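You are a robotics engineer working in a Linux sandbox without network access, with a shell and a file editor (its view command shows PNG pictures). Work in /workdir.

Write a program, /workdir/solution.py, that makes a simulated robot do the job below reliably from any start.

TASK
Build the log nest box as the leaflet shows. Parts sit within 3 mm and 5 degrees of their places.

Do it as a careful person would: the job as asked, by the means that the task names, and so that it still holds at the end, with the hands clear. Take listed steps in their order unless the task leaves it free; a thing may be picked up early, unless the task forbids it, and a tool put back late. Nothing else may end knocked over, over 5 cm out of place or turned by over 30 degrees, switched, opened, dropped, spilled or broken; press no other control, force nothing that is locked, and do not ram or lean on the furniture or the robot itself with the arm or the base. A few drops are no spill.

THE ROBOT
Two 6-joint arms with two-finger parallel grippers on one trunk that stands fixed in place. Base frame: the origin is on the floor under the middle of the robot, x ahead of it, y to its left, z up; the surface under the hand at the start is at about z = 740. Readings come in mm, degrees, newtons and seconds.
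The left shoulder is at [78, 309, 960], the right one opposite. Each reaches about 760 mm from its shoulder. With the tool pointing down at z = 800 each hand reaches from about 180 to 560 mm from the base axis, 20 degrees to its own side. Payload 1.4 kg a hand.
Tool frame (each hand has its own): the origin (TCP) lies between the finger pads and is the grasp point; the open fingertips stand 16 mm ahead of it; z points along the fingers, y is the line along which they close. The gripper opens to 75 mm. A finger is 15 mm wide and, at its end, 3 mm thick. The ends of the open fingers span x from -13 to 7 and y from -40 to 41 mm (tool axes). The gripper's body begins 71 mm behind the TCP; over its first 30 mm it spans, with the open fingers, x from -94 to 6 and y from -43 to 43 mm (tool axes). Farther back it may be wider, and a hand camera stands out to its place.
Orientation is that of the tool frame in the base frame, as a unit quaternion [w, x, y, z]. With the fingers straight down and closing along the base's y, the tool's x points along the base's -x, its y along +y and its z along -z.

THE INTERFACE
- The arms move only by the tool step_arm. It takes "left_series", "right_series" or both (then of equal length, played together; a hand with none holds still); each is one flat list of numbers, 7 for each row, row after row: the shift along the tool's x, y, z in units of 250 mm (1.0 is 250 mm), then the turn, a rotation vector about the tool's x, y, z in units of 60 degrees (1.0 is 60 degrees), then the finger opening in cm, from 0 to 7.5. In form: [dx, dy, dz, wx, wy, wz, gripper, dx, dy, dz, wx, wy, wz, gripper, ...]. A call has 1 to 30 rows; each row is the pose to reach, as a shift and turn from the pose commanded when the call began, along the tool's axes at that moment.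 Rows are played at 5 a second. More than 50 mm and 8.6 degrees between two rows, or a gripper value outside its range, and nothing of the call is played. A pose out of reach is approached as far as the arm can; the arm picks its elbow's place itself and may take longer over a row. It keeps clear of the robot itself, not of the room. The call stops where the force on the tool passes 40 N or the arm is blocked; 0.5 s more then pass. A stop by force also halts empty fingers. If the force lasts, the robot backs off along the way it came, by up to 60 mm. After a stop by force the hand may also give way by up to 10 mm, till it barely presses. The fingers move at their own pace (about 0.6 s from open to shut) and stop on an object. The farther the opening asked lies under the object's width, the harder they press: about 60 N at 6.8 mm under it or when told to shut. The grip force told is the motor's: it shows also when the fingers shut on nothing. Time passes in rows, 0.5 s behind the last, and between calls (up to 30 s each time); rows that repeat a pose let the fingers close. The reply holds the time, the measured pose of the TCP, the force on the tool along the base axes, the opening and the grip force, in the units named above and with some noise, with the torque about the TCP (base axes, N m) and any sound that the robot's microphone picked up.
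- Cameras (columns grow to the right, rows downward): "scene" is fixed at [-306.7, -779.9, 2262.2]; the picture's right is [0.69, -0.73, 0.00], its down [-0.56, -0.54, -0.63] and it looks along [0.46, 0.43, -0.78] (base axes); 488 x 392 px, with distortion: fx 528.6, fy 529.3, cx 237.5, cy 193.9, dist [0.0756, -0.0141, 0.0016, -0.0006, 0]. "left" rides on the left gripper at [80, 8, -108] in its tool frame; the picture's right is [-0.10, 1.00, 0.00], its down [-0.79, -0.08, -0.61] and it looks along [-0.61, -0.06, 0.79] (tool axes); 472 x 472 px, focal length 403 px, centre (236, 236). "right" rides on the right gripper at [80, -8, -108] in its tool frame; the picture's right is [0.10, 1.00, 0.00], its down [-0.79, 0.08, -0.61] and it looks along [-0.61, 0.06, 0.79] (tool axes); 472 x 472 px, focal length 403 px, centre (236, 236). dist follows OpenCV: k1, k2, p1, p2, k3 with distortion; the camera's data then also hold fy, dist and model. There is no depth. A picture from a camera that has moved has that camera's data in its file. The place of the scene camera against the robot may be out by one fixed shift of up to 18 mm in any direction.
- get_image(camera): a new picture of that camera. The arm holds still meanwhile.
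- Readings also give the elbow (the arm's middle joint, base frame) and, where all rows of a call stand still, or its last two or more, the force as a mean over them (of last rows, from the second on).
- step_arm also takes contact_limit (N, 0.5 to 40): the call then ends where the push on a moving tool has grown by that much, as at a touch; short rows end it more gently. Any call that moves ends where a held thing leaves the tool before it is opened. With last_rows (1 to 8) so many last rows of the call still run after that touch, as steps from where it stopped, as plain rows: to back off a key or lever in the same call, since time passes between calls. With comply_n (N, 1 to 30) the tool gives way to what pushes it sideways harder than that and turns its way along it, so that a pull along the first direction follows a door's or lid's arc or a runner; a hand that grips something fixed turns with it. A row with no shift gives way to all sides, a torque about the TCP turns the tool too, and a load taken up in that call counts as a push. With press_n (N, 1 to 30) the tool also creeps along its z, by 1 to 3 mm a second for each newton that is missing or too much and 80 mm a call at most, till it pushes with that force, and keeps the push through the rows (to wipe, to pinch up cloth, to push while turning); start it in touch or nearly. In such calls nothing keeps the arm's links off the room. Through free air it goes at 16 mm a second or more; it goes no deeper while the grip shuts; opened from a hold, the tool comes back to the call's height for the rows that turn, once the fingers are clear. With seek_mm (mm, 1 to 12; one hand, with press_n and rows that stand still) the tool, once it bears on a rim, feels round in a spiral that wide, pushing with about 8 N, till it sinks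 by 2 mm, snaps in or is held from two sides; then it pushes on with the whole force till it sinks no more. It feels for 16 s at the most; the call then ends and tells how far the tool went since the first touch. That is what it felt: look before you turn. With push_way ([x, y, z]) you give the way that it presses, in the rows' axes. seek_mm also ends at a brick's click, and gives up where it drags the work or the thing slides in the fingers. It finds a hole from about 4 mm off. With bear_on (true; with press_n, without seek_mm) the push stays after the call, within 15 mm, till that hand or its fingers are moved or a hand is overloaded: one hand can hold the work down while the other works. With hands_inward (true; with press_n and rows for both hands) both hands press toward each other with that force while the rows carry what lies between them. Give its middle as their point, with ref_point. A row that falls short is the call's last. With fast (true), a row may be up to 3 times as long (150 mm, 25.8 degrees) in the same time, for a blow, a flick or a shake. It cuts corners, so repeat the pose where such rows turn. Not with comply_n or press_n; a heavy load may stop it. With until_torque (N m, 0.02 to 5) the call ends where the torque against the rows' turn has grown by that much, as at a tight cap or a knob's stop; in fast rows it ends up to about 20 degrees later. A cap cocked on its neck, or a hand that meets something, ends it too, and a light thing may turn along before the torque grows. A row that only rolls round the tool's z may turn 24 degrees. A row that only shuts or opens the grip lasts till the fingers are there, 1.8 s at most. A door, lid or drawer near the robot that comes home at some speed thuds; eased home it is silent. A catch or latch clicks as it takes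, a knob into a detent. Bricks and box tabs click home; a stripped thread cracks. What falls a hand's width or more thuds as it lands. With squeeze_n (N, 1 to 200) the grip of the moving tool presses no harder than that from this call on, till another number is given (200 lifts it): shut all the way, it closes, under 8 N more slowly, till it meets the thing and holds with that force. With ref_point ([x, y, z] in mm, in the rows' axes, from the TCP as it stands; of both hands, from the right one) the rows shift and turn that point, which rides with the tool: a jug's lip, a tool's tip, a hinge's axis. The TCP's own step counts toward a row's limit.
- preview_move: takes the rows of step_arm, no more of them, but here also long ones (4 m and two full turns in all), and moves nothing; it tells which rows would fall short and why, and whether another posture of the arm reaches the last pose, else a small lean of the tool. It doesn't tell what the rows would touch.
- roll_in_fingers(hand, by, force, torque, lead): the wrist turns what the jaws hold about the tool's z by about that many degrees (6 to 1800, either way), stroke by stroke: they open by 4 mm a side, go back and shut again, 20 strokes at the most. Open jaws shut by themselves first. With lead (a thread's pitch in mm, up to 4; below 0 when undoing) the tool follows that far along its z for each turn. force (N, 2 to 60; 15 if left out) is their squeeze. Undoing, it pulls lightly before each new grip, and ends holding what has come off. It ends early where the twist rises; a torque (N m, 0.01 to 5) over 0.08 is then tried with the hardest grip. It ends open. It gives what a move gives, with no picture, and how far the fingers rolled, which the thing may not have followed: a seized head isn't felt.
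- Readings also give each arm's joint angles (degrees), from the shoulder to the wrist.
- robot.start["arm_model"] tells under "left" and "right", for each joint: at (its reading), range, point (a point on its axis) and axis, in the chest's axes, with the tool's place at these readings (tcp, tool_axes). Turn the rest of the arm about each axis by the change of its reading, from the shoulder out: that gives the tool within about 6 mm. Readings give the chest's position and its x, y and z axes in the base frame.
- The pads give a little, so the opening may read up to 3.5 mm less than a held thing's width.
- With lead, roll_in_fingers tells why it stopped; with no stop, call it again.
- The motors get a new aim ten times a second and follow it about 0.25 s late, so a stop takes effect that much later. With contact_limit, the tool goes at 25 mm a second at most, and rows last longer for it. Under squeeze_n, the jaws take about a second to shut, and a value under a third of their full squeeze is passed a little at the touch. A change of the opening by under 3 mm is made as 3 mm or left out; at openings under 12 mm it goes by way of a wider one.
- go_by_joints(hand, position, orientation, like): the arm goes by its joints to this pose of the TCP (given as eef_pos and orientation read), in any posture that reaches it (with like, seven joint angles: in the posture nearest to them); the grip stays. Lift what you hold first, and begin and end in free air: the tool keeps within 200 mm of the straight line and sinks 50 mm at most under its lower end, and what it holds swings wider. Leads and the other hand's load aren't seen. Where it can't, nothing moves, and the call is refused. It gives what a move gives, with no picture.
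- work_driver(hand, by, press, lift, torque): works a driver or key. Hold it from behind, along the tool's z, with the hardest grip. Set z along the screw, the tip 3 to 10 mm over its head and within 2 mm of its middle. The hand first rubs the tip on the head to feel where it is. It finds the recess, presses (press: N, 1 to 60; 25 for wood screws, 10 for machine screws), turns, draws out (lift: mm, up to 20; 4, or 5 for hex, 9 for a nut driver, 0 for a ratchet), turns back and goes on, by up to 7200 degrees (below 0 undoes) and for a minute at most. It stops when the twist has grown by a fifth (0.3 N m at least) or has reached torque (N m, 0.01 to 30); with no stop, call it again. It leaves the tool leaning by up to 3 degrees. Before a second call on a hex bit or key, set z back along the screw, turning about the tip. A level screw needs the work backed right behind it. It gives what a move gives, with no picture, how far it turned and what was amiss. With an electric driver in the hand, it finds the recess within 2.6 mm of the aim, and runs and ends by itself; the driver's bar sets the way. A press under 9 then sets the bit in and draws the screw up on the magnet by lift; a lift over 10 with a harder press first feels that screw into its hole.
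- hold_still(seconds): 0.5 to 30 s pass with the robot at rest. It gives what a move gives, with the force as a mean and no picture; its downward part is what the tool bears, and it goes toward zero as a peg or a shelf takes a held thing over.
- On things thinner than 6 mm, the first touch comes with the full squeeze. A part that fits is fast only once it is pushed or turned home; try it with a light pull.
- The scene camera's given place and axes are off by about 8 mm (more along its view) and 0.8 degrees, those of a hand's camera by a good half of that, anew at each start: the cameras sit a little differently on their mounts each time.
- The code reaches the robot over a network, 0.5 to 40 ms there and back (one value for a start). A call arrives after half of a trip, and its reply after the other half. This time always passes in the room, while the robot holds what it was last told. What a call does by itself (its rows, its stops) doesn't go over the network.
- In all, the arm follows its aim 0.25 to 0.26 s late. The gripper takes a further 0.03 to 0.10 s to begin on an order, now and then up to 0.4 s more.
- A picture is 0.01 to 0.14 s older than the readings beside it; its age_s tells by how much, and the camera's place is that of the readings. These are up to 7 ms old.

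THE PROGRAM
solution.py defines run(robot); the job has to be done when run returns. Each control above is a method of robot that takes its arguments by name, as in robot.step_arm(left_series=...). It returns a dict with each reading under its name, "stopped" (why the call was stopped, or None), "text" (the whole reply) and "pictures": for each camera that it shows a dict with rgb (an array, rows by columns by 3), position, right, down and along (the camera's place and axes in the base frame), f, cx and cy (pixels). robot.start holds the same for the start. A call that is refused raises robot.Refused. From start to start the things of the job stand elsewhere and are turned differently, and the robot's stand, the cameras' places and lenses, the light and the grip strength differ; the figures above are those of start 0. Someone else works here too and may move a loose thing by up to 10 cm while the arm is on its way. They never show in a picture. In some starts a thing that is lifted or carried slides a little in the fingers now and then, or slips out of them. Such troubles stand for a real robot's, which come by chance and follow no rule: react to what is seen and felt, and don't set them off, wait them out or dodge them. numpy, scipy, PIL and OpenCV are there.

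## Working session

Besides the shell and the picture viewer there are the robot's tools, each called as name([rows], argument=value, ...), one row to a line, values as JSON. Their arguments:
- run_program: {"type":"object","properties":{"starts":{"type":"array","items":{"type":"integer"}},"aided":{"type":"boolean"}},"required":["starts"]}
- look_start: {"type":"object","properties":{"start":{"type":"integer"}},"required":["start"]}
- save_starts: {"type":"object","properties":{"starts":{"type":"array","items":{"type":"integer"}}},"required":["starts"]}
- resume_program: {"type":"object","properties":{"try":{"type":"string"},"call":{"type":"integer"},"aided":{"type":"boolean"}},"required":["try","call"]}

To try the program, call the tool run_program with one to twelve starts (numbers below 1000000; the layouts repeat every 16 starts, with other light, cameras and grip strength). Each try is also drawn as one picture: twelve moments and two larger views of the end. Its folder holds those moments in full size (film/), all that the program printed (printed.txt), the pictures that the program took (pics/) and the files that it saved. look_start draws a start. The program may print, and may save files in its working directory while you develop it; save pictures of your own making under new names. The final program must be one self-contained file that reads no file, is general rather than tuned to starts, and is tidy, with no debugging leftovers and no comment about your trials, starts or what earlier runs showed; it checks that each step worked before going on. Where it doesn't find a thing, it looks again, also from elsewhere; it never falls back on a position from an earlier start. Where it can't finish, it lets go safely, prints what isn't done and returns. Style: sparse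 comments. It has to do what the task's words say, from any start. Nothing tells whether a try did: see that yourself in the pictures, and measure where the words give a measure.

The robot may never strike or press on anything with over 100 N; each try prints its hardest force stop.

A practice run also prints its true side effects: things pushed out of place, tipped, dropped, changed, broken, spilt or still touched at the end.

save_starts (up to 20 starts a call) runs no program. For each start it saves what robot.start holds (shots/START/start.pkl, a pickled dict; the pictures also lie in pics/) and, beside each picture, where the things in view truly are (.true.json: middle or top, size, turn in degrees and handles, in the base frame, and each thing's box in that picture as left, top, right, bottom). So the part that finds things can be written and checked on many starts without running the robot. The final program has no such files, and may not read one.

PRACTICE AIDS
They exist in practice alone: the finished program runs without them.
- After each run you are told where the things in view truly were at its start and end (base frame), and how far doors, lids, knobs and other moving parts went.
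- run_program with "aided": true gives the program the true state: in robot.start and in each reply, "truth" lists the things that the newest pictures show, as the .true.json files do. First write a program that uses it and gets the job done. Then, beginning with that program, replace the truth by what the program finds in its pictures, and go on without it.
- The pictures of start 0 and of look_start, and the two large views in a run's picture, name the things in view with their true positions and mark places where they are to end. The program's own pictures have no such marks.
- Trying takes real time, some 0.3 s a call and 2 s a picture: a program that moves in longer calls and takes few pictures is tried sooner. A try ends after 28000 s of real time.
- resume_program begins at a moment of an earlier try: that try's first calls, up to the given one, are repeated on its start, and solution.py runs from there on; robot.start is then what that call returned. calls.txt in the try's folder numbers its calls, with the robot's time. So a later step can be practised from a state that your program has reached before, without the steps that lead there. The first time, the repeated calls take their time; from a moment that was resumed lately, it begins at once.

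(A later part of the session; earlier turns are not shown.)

```bash
cd /workdir && cat src/f_task.py
```

```text
# ---------------------------------------------------------------- the job

NOTCHES = {"long": LONG_NOTCH, "short": SHORT_NOTCH, "gable": SHORT_NOTCH, "ridge": LONG_NOTCH, "roof": LONG_NOTCH}
IN_SEAT = np.diag([0.9, 0.9, 0.4, 1.2, 0.25, 0.6]) ** 2
SLIP = np.diag([5, 0.3, 4, 1, 5, 0.7]) ** 2
TUMBLE = np.diag([4, 4, 6, 6, 3, 2.0]) ** 2
OUTWARD_CREEP = 0.6  # pressing down, the soft arms push a log away from the robot
AIM_SHORT = (1.5, 2.5, 0, 3.5, 1)  # so each try at a seat is aimed somewhat nearer
ON_SIDE = adjoint(turn("x", 90))
SITE_SURROUND = Shape([(OTHER, box((-125, 125), (-130, 130), (0, 100)))])


class GiveUp(Exception):
    """The job cannot be finished."""


class Builder:
    def __init__(self, robot):
        self.robot, self.world = robot, World()
        self.hands = [Hand(robot, name, self.world) for name in SIDE]
        self.hands[0].other, self.hands[1].other = self.hands[::-1]
        self.planner, self.seats, self.eyes = Planner(self.world, self.hands), [], []
        self.floor, self.dropped = None, None

    # ---- getting about

    def travel(self, hand, q, grip=None, exact=False):
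        if not hand.other.parked and not hand.other.held:
            self.park(hand.other)
        path, pace = self.planner.route(hand, q), 0.8 if hand.held else 1.0
        if exact:
            hand.settle(path, grip, pace)
        else:
            hand.play(path + [q], grip, pace)
        if hand.adrift or np.abs(hand.joints - q).max() > (1.6 if exact else 3):
            note('resync', hand.adrift, hand.joints - q)  #D
            hand.jump(q)
            if exact:
                hand.settle([q])

    def park(self, hand):
        hand.play(self.planner.route(hand, hand.home))
        if hand.adrift or not hand.parked:
            hand.jump(hand.home)

    def recover(self, hand):
        """After a stop the commanded pose is unknown: rise into free air and set it anew."""
        for _ in range(3):
            try:
                hand.play(self.planner.raised(hand, hand.joints, min(hand.pose[2, 3] + 60, 1000)))
                hand.jump(np.clip(hand.joints, JOINT_MIN + 3, JOINT_MAX - 3))
                return
            except (Stopped, self.robot.Refused):
                continue

    # ---- finding the parts

    def prepare(self):
        for hand in sorted(self.hands, key=lambda h: -h.side * h.reading[1, 3]):
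            hand.jump(hand.home)
        for hand in self.hands:
            shots = [(self.robot.start["pictures"][hand.name], self.robot.start[hand.name + "_gripper_width"])]
            self.travel(hand, inverse(hand.side, polar(hand.side, -15, 280, 1000)))
            shots.append((hand.snap(), hand.opening))
            hand.camera.calibrate([(View(picture, hand.camera, opening), opening) for picture, opening in shots])
            hand.look(shots[1][0])
            for bearing, radius, pitch in ((-42, 350, 3), (-15, 395, 8), (10, 300, 0)):
                self.travel(hand, inverse(hand.side, polar(hand.side, bearing, radius, 990, pitch)), 0)
                hand.look()

    def lookouts(self, hand):
        """Many safe poses to look from, as joints and as poses: off the railing, the leaflet, the parts and a busy hand."""
        world = self.world
        bearing, radius, height, *angles = RNG.uniform((-70, 150, 880, -115, -35, -45), (55, 660, 1040, 115, 35, 35), (14000, 6)).T
        bearing *= hand.side
        angles[0] += bearing
        places = np.c_[radius * np.cos(bearing * RAD), radius * np.sin(bearing * RAD), height] + axis_of(hand.side) * [1, 1, 0]
        tools = poses_of(Rotation.from_euler("ZXY", np.transpose(angles), degrees=True), places) @ DOWN
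        q = inverse(hand.side, tools)
        fine = (joint_room(q) > 3) & (places[:, 0] > 190) & (places[:, 1] * hand.side > -110) & clear_of_trunk(hand.side, tools)
        q, tools = q[fine][:1500], (hand.pose @ inv(hand.reading) @ tools[fine])[:1500]
        corners = swept(tools, HAND_CORNERS)
        widest = (corners[..., 1] * hand.side).max(1) * hand.side
        safe = (np.abs(widest) < 530) | (world.inland[world.cell_of(np.c_[np.full(len(widest), 450), widest])] > 10)
        safe &= world.clear_of_leaflet(corners, 30) & (corners[..., 2].min(1) > TABLE + 115)
        for part in world.parts:
            top = apply(part.pose, part.shape.corners)[:, 2].max()
            safe &= ((norm(corners[..., :2] - part.middle[:2]) > 170) | (corners[..., 2] > top + 35)).all(1)
        if hand.other.held:
            inmost = (apply(hand.other.pose, HAND_CORNERS)[:, 1] * hand.side).max()
            safe &= (corners[..., 1] * hand.side).min(1) > inmost + 55
        return q[safe], tools[safe]

    def look_at(self, targets, cells=(), hands=None):
        """Take the view that shows most of some (part, worth) targets, best from the side, and of points on the table.

        Gives the hand that looked, if any, and the share of each target that was in view.
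        """
        best = (0.03, None, None, None, np.zeros(len(targets)))
        for hand in hands or self.hands:
            qs, tools = self.lookouts(hand)
            if not len(qs):
                continue
            eyes, view = tools @ hand.camera.mount, hand.view
            backs, ease = np.linalg.inv(eyes), 1 / (1 + np.abs(qs - hand.joints).max(1) / 200 + 0.3 * hand.parked)
            hidden = {grip: grow(hand.camera.hidden(view, grip), 10) for grip in (0, 75)}
            for eye in self.eyes[-5:]:
                ease *= np.clip(norm(eyes[:, :3, 3] - eye) / 120, 0.4, 1)

            def shown(points, grip):
                points = swept(backs, points)
                uv = view.pixels(points)
                inside = (np.abs(uv - view.middle) < 215).all(-1) & (points[..., 2] > 100) & (points[..., 2] < 450)
                return inside & ~view.lookup(hidden[grip], uv)

            for grip in hidden:
                score, shares = 0.02 * shown(np.reshape(cells, (-1, 3)), grip).sum(1), np.zeros((len(targets), len(qs)))
                for k, (part, worth) in enumerate(targets):
                    shares[k] = shown(apply(part.pose, part.shape.skin[::9] * [1.15, 1, 1]), grip).mean(1)
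                    towards = eyes[:, :3, 3] - part.middle
                    side_on = np.minimum(np.abs(towards @ part.pose[:3, 1]) / norm(towards), 0.5 if part.parent is None else 1)
                    score = score + shares[k] ** 8 * worth * (0.3 + side_on) * np.minimum(330 / norm(towards), 1.3)
                i = (score * ease).argmax()
                if score[i] * ease[i] > best[0]:
                    best = (score[i] * ease[i], hand, qs[i], grip, shares[:, i])
        _, hand, q, grip, shares = best
        if hand:
            self.travel(hand, q, grip)
            hand.look()
            self.eyes.append(hand.view.eye[:3, 3])
        return hand, shares

    def search(self, looks, enough=lambda: False):
        """Look about until all parts are known, or enough of them."""
        world = self.world
        for _ in range(looks):
            if not world.missing() or enough():
                return
            leads = world.open_leads(3.5)
            unseen = (world.searched < 1) & grow(world.inland > 0, 3) & (world.leaflet < 20) & ~world.footprints(self.planner.obstacles())
            cells = world.cells[::3, ::3][unseen[::3, ::3]]
            note('search', world.missing(), len(leads), 'leads', len(cells), 'cells')  #D
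            if not self.inspect(leads, np.c_[cells, np.full(len(cells), TABLE)]):
                world.searched[:], world.leads, world.upset = 0, [], True

    def inspect(self, leads, cells, least=0):
        """Look at some leads and points of the table, and count the look for each lead in view."""
        tried = [p.tries for p in leads]
        hand, shares = self.look_at([(p, (1.5 + p.likely) / (1 + p.tries)) for p in leads], cells)
        for lead, tries, share in zip(leads, tried, shares):
            for p in self.world.leads:
                p.tries = tries + max(share ** 3, least) if norm(p.middle - lead.middle) < 30 else p.tries
        return hand

    def is_holed(self, gable):
        for _ in range(4):
            if gable.hole[1] < 0.6 and gable.hole[0] < 0.1 and gable in self.world.loose():
                self.look_at([(gable, 1)])
        note('hole', gable.middle, gable.hole)  #D
        return gable.hole[0] > 0.15 * gable.hole[1]

    # ---- taking and setting down

    def approach(self, plan):
        """Bring the open fingers round a part; False if it is no longer there."""
        hand, part = plan.hand, plan.part
        built, back = isinstance(part.parent, Part), BACK_OFF[part.kind]

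        def away():
            return shift(z=back) @ part.pose @ plan.tool if built else part.pose @ plan.tool @ shift(z=-back)

        planned = part.pose
        part.shunned.append((hand, plan.tool))
        for _ in range(3):
            q = hand.solve(away())
            if joint_room(q) < -3:
                return False
            self.travel(hand, q, plan.opening, exact=True)
            hand.study(part)
            if part not in self.world.parts or norm(part.pose[:3, 3] - planned[:3, 3]) > 15:
                part.shunned = []
                return False
            miss = to_twist(inv(hand.pose) @ away())
            note('approach', part.kind, 'miss', miss, 'seen', part.seen, 'q %.2f %.2f' % (part.quality, hand.view.quality))  #D
            if hand.view.quality > 0.5 and norm(miss[:3]) < 5 and norm(miss[3:]) < 2.5:
                break
        if norm(miss[:2]) > 12:
            return False
        others = self.planner.obstacles(part) + [(p.shape, p.pose) for p in self.world.open_leads(3.5)]
        way = swept(between(away(), part.pose @ plan.tool, 18), hand_points(plan.opening))
        if part.parent is None and clearance(way, others) < -self.planner.daring:
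            note('! in the way', clearance(way, others))  #D
            self.search(3)
            return False
        hand.glide(part.pose @ plan.tool, 9)
        miss = to_twist(inv(hand.pose) @ part.pose @ plan.tool)
        note('at grasp', miss)  #D
        if norm(miss[:3]) > (6 if plan.tilt else 3) and not hand.adrift:
            if plan.tilt:
                hand.glide(part.pose @ plan.tool)
            else:
                hand.play(hand.dither(hand.solve(part.pose @ plan.tool, hand.joints), 1.7, 5))
            miss = to_twist(inv(hand.pose) @ part.pose @ plan.tool)
            note('at grasp', miss)  #D
        if norm(miss[:3]) > (10 if plan.tilt else 7):
            hand.glide(away())
            return False
        return True

    def pinch(self, plan, force=200):
        hand = plan.hand
        if abs(plan.tilt) > 10:  # bearing down and shutting by steps, the lower finger stays at the part's foot
            if plan.part.kind not in ("gable", "roof"):
                hand.glide(shift(z=-0.45 * abs(plan.tilt)) @ hand.pose, 6)
            for opening in np.arange(plan.opening - 5, plan.width, -5):
                hand.fingers(opening)
        hand.fingers(0, squeeze_n=force)
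        note('pinch width', hand.opening, 'tilt', plan.tilt, 'pitch %.0f' % (np.arcsin(abs(plan.tool[0, 2])) / RAD))  #D
        return abs(hand.opening - plan.width + 0.5) < 2.5 or (plan.tilt != 0 and -6 < hand.opening - plan.width < 12)

    def let_go(self, hand, opening, rise, along_fingers=False):
        hand.fingers(opening)
        hand.held = None
        hand.glide(hand.pose @ shift(z=-rise) if along_fingers else shift(z=rise) @ hand.pose, 14)

    def pick(self, plan):
        hand, part, world = plan.hand, plan.part, self.world
        part.tries += 1
        if not self.approach(plan):
            return False
        built, roll = isinstance(part.parent, Part), part.roll
        if not self.pinch(plan) and not self.proves_rolled(hand, part):
            world.loosen(part, flat_spread(part.local, 6, 4))
            self.let_go(hand, plan.opening, BACK_OFF[part.kind], not built)
            hand.look()
            return False
        if part.seat:
            part.seat.part, part.seat = None, None
        self.grasped(plan)
        hand.glide(shift(z=HOVER[part.kind]) @ hand.pose if built else shift(z=10) @ hand.pose @ shift(z=-38), 14)
        before = part.local
        hand.study(part)
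        note('in hand', to_twist(inv(before) @ part.local), 'seen', part.seen, 'q %.2f' % part.quality, 'w', hand.opening)  #D
        return self.still_holds(hand) and part.roll == roll and abs((inv(before) @ part.local)[0, 3]) < 20

    @staticmethod
    def proves_rolled(hand, part):
        """A log that is as wide in the fingers as it should be high lies on its side."""
        if part.kind in ("long", "short") and not part.roll and abs(hand.opening - GRASPS[part.kind, 90].width + 1) < 1.5:
            note('! rolled', part.kind, part.middle)  #D
            part.roll, part.local = 90, part.local @ shift(*part.shape.centre) @ turn("x", 90) @ shift(*-part.shape.centre)
            return True
        return False

    def grasped(self, plan):
        """Note that a part is in the hand, centred and turned flat between the pads."""
        hand, part = plan.hand, plan.part
        m, width, across = inv(hand.pose) @ part.pose, part.grasps.width, 2 if part.roll == 90 else 1
        middle = apply(inv(m), np.array([0, 0, 8.0]))
        middle[across] = part.shape.centre[across]
        middle, axis = apply(m, middle), np.cross(m[:3, across], [0, np.sign(m[1, across]), 0])
        angle = np.arcsin(norm(axis)) / RAD
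        left = np.clip((hand.opening - width + 0.3) / 0.27, 0, angle) if hand.opening > width + 1 else 0
        square = from_twist(np.r_[0, 0, 0, axis / (norm(axis) + 1e-9) * (angle - left)])
        axes = ON_SIDE if part.roll == 90 else np.eye(6)
        spread = IN_HAND + np.diag([0, 0, 0, plan.tilt / 4, 0, 0]) ** 2
        self.world.put(part, hand, shift(*middle * [1, 0, 1]) @ square @ shift(*-middle) @ m, axes @ spread @ axes.T, axes @ SLIP @ axes.T)
        hand.held, part.shunned, part.handy, self.planner.daring = part, [], False, 0

    def still_holds(self, hand):
        if hand.held and hand.opening < 9:
            note('DROPPED', hand.held.kind, hand.held.middle)  #D
            self.world.lose(hand.held)
            self.dropped, hand.held = (hand.held, hand.held.pose), None
        return hand.held is not None

    def carry(self, hand, goal):
        """Bring the held part to a pose and look; False if it was lost on the way."""
        q = hand.solve(goal @ inv(hand.held.local))
        if joint_room(q) < -3:
            return False
        self.travel(hand, q, exact=True)
        if self.still_holds(hand):
            self.world.loosen(hand.held, np.diag([0.7, 0.05, 0.7, 0.1, 0.7, 0.1]) ** 2)
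            hand.look()
        return self.still_holds(hand)

    def set_down(self, hand, wish=None, keep_out=()):
        """Put the held part on a free place of the table, if possible as wished."""
        part, world = hand.held, self.world
        for _ in range(3):
< truncated lines 292-523 >
...d(apply(inv(local) @ s.part.local, crossing))
            a, b = sorted(notch, key=lambda n: n[0])
            middle, skew = np.clip((a + b) / 2 * follow, -3.5, 3.5), (b[1] - a[1]) / (b[0] - a[0]) / RAD
            local = local @ shift(*middle[:2]) @ turn("z", np.clip(max(follow, 0) * skew, -1, 1))
        return shift(x=min(follow, 0) * OUTWARD_CREEP) @ self.floor.pose @ local

    def misfit(self, part, goal):
        """How far the part's two notches are from their places, along the goal's axes."""
        notches = box((-NOTCHES[part.kind], NOTCHES[part.kind]), (0,), (5,))
        return apply(inv(goal) @ part.pose, notches) - notches

    def off_seat(self, part, seat):
        """The part's offset from its seat as a share of what is allowed."""
        goal = self.floor.pose @ seat.local
        goal = goal if goal[:3, 0] @ part.pose[:3, 0] > 0 else goal @ HALF_TURN
        roll = np.arctan2(*(inv(goal) @ part.pose)[2, 1:3]) / RAD
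        note('sits?', seat.name, self.misfit(part, goal).ravel(), 'roll %.1f q %.2f' % (roll, part.quality), part.seen)  #D
        return max((np.abs(self.misfit(part, goal)) / [2.2 if part.kind == "roof" else 2.8, 2.8, 3.2]).max(), abs(roll) / 5)

    def descend(self, hand, joints_for, top, wiggle, short):
        """Lower the held part. The wrist circles, so that the notches find each other; last, their play is used to plumb the wall."""
        circling = np.linspace(top - 8.5, 2.5, top - 4 if wiggle else 5)
        steps = [(h, 0.7, short) for h in (top - 3, top - 6, *circling)]
        if wiggle:
            steps += [(2, -1, 0.6 * short), (1.5, -2.5, 0.3 * short), *((h, -2.5) for h in (1, 1, 0, -1.5)), (-3, -2), (-3, -1)]
        else:
            steps += [(h, 0.6) for h in (1, -5, -7, -7)]
        path = np.array(hand.leading([joints_for(*step) for step in steps], 0.02))
        radius = np.r_[0, 0, np.linspace(0.5, 1, len(circling)), 0.45, 0.2] * wiggle
        phase = np.arange(len(radius)) * 72 * RAD
        path[:len(radius), 3:5] += np.c_[np.cos(phase) / 240, np.sin(phase) / 166] * radius[:, None] / RAD
        hand.play(path)

    def shaken(self, seat, share=1.0):
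        """Work at a seat moves the layers just under it within their play, and may move the floor."""
        self.world.loosen(self.floor, flat_spread(self.floor.local, 0.5 * share, 0.25 * share))
        for k, other in enumerate(self.seats):
            if other.part:
                size = share * 0.6 ** max(self.seats.index(seat) // 2 - k // 2, 1)
                self.world.loosen(other.part, flat_spread(other.part.local, 1.1 * size, 0.5 * size))

    def seat_part(self, plan, seat):
        hand, part, world, floor = plan.hand, plan.part, self.world, self.floor
        flip = np.eye(4) if plan.goal[:3, 0] @ self.target(seat)[:3, 0] > 0 else HALF_TURN
        roof, top, watcher = part.kind == "roof", HOVER[part.kind] - 17, None
        inward = (axis_of(hand.side) - plan.goal[:3, 3])[:2]

        def goal(follow=0.7, short=0):
            return shift(*inward * short / norm(inward)) @ self.target(seat, follow) @ flip

        def joints_for(height, *aim):
            return hand.solve(shift(z=height) @ goal(*aim) @ inv(part.local), hand.joints)

        def misfit_seen(*aim):
            for camera in filter(None, (hand, watcher)):
                camera.look()
            return self.misfit(part, goal(*aim))

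        def report(tag):  #D
            note(tag, self.misfit(part, goal()).ravel(), 'roll %.1f' % to_twist(inv(goal()) @ part.pose)[3], 'q %.2f/%.2f' % (hand.view.quality, part.quality), part.seen, watcher and 'W %.2f' % watcher.view.quality)  #D

        if not self.carry(hand, shift(z=HOVER[part.kind]) @ goal()):
            return False
        report('hover')  #D
        for attempt, short in enumerate([0] * 5 if roof else AIM_SHORT):
            if not watcher and (roof or attempt >= 2):
                watcher = self.look_at([(part, 1), (self.seats[7].part or floor, 0.5)], hands=[hand.other])[0]
            for _ in range(4):
                if joint_room(joints_for(top)) < -3:
                    return False
                hand.settle([joints_for(top, 0.7, short)])
                miss = misfit_seen(0.7, short) - [0, 0, top]
                if not self.still_holds(hand) or part.quality < 0.35:
                    return False
                report('above')  #D
                if (np.abs(miss) < [2 if roof else 2.5, 2.5, 5]).all():
                    break
            self.descend(hand, joints_for, top, 0 if roof else 4.5 + attempt / 2, short)
            report('felt')  #D
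            self.shaken(seat)
            world.loosen(part, np.diag([0.2, 0.05, 0.2, 0.1, 0.3, 0.1]) ** 2)
            miss = misfit_seen()
            report('down')  #D
            home = miss[:, 2].max() < 3 and np.abs(miss[:, 0]).max() < (1.6 if roof else 4)
            if not self.still_holds(hand):
                return False
            if home or attempt == 4 and seat.misses > 1:
                break
            hand.glide(shift(z=top + 20 * (attempt == 4)) @ goal() @ inv(part.local), 7)
        else:
            seat.misses += 1
            return False
        if home and not roof:
            world.put(part, floor, inv(floor.pose) @ goal(1), IN_SEAT, TUMBLE)
        else:
            world.put(part, floor, inv(floor.pose) @ part.pose, TUMBLE / 9, TUMBLE)
        seat.part, part.seat, seat.misses = part, seat, seat.misses + 1
        self.let_go(hand, plan.width + 13, 50)
        self.shaken(seat, 0.5)
        misfit_seen()
        report('released')  #D
        return self.confirm(seat, doubt=not home)

    def confirm(self, seat, doubt):
        """Make sure that a part sits in its seat, in doubt from more sides; else strike it off."""
        part, world = seat.part, self.world
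        part.play = TUMBLE
        for looks in range(4):
            clear = part.seen > 30 and part.quality > 0.5
            if not doubt and clear and self.off_seat(part, seat) < (0.8 if looks == 0 else 1):
                part.play = None
                return True
            if looks == 3 or (looks == 2 and clear):
                break
            doubt = False
            world.loosen(part, IN_SEAT)
            self.look_at([(part, 1)])
        note('! not seated', seat.name, clear)  #D
        self.strike_off(seat)
        if part.quality < 0.35:
            world.lose(part)
        return False

    def strike_off(self, seat):
        """A seat counts as empty, and so do those that rest on it."""
        if seat.part:
            seat.part.seat, seat.part = None, None
        for other in self.seats:
            if seat in other.below and other.part:
                self.strike_off(other)

    def candidates(self, seat):
        parts = [p for p in self.world.loose(seat.kind) if seat.holed is None or self.is_holed(p) == seat.holed]
        return [p for p in parts if p in self.world.parts]

    def above(self, seat, part=None):
        """What a hand must keep clear of at a seat: not the parts right under its fingers."""
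        under = [s.part for s in self.seats if s.part and norm(s.local[:2, 3] - seat.local[:2, 3]) < 5]
        return self.planner.obstacles(part, self.floor, *under)

    def work_on(self, seat):
        """One step toward filling a seat: seat a part, or move one so that it can be done."""
        world, planner, site = self.world, self.planner, self.floor.pose
        surround, goal = [(SITE_SURROUND, site)], self.target(seat)
        strays = [p for p in world.parts if p.propped and (p.tries < 3 or norm(p.middle - site[:3, 3]) < 200)]
        parts = [p for p in strays if len(strays) == 1 and p.parent and p.kind == seat.kind and seat.attempts % 3]
        if strays and not parts:
            top = max(strays, key=lambda p: p.middle[2])
            if self.clear_away(top, self.wish_for(top, site), surround) is not None or seat.attempts < 6:
                return
        if not parts:
            self.search(15, lambda: self.candidates(seat))
            parts = self.candidates(seat)
        if not parts:
            return self.uncover(surround) if seat.attempts > 2 else None
        parts.sort(key=lambda p: norm(p.middle - site[:3, 3]) + 70 * p.tries)
        for part in world.loose():
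            if part.roll and (part.tries < 2 or part in parts and all(p.roll for p in parts)):
                part.tries += 0.5
                if self.stand_up(part, site, surround) is not None:
                    return
        plans = [None if p.roll else planner.transfer(p, goal, self.above(seat, p)) for p in parts]
        if plans[0] is None and any(plans) and norm(parts[0].middle - site[:3, 3]) < 250 and parts[0].tries < 2:
            if self.relocate(parts[0], self.wish_for(parts[0], site, seat), surround) is not None:
                return
        if any(plans):
            plan = min(filter(None, plans), key=lambda p: p.cost + norm(p.part.middle - site[:3, 3]) / 70 + p.part.tries)
            note('---', seat.name, 'plans', sum(map(bool, plans)), (plan.hand.name, plan.part.middle, round(plan.cost, 1)))  #D
            return self.pick(plan) and self.seat_part(plan, seat)
        note('---', seat.name, 'plans 0')  #D
        wanted = sorted(parts, key=lambda p: p.middle[0] + 50 * p.tries)
        if any(planner.seating_grasps(hand, seat.kind, goal, self.above(seat, parts[0]), 6).any() for hand in self.hands):
            for part in wanted:
                if self.fetch(part, self.wish_for(part, site, seat), surround) is not None:
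                    return
            spot = wanted[0].middle
        else:
            spot = goal[:3, 3]
        for part in sorted(world.loose(), key=lambda p: norm(p.middle - spot)):
            part.shunned = []
            if part is not self.floor and norm(part.middle - spot) < 260 and self.relocate(part, None, surround + [(SITE_SURROUND, shift(*spot[:2], TABLE))]) is not None:
                return
        planner.daring = min(planner.daring + 2, 8)

    def clear_away(self, part, wish, keep_out):
        """Lay a propped part on the table, and find out anew which way up it is."""
        self.look_at([(part, 1)])
        if part in self.world.parts and part.quality > 0.35:
            done = self.relocate(part, wish, keep_out)
            self.planner.daring = min(self.planner.daring + 2 * (done is None), 8)
            if not done:
                part.tries += done is None
                return done
        if part in self.world.parts:
            self.world.lose(part)
        self.search(5, lambda: part.kind not in self.world.missing())
        return True

    def uncover(self, keep_out):
        """Move the part that lies nearest to something that cannot be made out, which it may hide or prop up."""
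        pairs = [(p.shape.distance(apply(inv(p.pose) @ lead.pose, lead.shape.skin)).min(), k)
                 for k, p in enumerate(self.world.loose()) for lead in self.world.leads if p is not self.floor]
        if pairs and min(pairs)[0] < 40:
            part = self.world.loose()[min(pairs)[1]]
            self.relocate(part, self.wish_for(part, self.floor.pose), keep_out + [(SITE_SURROUND, shift(*part.middle[:2], TABLE))])

    def look_ahead(self):
        """Move a late part that the walls would shut off, while it can still be reached."""
        site = self.floor.pose
        for part in self.world.loose("ridge") + self.world.loose("gable"):
            if not part.handy and not part.roll and part.tries < 3 and norm(part.middle - site[:3, 3]) < 330 and part in self.world.parts:
                if not self.wish_for(part, site, alone=True).holds(part.pose):
                    if self.relocate(part, self.wish_for(part, site), [(SITE_SURROUND, site)]) is None:
                        continue
                part.handy = part.tries == 0

    def build(self):
        self.prepare()
        checkpoint(self)  #D
        self.carry_on()

    def carry_on(self):
        for _ in range(180):
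            checkpoint(self)  #D
            if self.floor not in self.world.parts:
                self.set_up_site()
                continue
            seat = next((s for s in self.seats if s.part is None), None)
            if seat is None:
                return
            seat.attempts += 1
            if seat.attempts > 18:
                raise GiveUp(f"the {seat.name} could not be seated")
            if seat.attempts == 1:
                self.guarded(self.look_ahead)
            elif seat.misses > seat.checks:
                seat.checks = seat.misses + 1
                if not all(self.guarded(self.confirm, s, True) for s in seat.below):
                    continue
            self.empty_hands()
            self.guarded(self.work_on, seat)
            self.empty_hands()
            if self.dropped:
                self.guarded(self.find_dropped, seat)
            if self.seats[-1].part:
                self.guarded(self.confirm, self.seats[-1], True)

    def find_dropped(self, seat):
        """A part that fell over its seat may lie in it; else it is sought on and round the walls, then on the table."""
        (part, at), self.dropped, goal = self.dropped, None, self.target(seat)
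        if part.kind == seat.kind and not seat.part and norm((at - goal)[:2, 3]) < 15 and not part.roll:
            goal = goal if goal[:3, 0] @ at[:3, 0] > 0 else goal @ HALF_TURN
            self.world.put(part, self.floor, inv(self.floor.pose) @ goal, TUMBLE / 4, TUMBLE)
            seat.part, part.seat = part, seat
            self.confirm(seat, True)
        for _ in range(4 if norm((at - self.floor.pose)[:2, 3]) < 200 else 0):
            if part.kind in self.world.missing():
                top = [s.part for s in self.seats if s.part][-2:]
                self.look_at([(p, 1) for p in [self.floor, *top, *self.world.open_leads(3.5)]])
        self.search(10, lambda: part.kind not in self.world.missing())

    def withdraw(self):
        """Let go of anything held, as low as can be done, and take the hands away."""
        for hand in self.hands:
            if hand.held and not self.guarded(self.set_down, hand) and hand.held:
                lowest = apply(hand.held.pose, hand.held.shape.corners)[:, 2].min()
                self.guarded(lambda: hand.play(hand.line(shift(z=TABLE - lowest) @ hand.pose), contact_limit=10))
                self.guarded(self.let_go, hand, 60, 50)
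        for hand in self.hands:
            for _ in range(2):
                if not hand.parked:
                    self.guarded(self.park, hand)


def run(robot):
    builder = Builder(robot)
    try:
        builder.build()
    except Exception as reason:
        note('GiveUp:', reason, '' if isinstance(reason, GiveUp) else _tb.format_exc())  #D
        print(f"Stopped: {reason}.")
    builder.withdraw()
    left = [seat.name for seat in builder.seats or make_seats(1) if seat.part is None]
    print("Not done: " + ", ".join(left) + "." if left else "The nest box is built.")
```

```bash
cd /workdir && cp solution.py old/final_024.py && python3 -m py_compile solution.py && sed -n 1,60p solution.py && grep -n "note(\|checkpoint\|_tb\|open(" solution.py | head
```

```text
"""Builds the log nest box with two arms, guided by the hand cameras.

Lengths are in mm and angles in degrees. Poses are 4 x 4 matrices.
"""
import itertools

import cv2
import numpy as np
from scipy.spatial import ConvexHull
from scipy.spatial.transform import Rotation

cv2.setNumThreads(1)
RNG = np.random.default_rng(0)
RAD = np.pi / 180
TABLE = 740.0
SIDE = {"left": 1, "right": -1}


# ---------------------------------------------------------------- poses

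def pose(rotation=None, position=(0, 0, 0)):
    m = np.eye(4)
    m[:3, 3] = position
    if rotation is not None:
        m[:3, :3] = rotation
    return m


def shift(x=0.0, y=0.0, z=0.0):
    return pose(None, (x, y, z))


def turn(axis, angle):
    i, j = {"x": (1, 2), "y": (2, 0), "z": (0, 1)}[axis]
    m = np.eye(4)
    m[i, i] = m[j, j] = np.cos(angle * RAD)
    m[j, i] = np.sin(angle * RAD)
    m[i, j] = -m[j, i]
    return m


def inv(m):
    return pose(m[:3, :3].T, -m[:3, :3].T @ m[:3, 3])


def apply(m, points):
    return points @ m[:3, :3].T + m[:3, 3]


def from_twist(t):
    return pose(cv2.Rodrigues(np.asarray(t[3:], float) * RAD)[0], t[:3])


def to_twist(m):
    return np.r_[m[:3, 3], Rotation.from_matrix(m[:3, :3]).as_rotvec() / RAD]


def adjoint(m):
    """Carries a twist in the frame m over to the frame that m is given in."""
    r = m[:3, :3]
```

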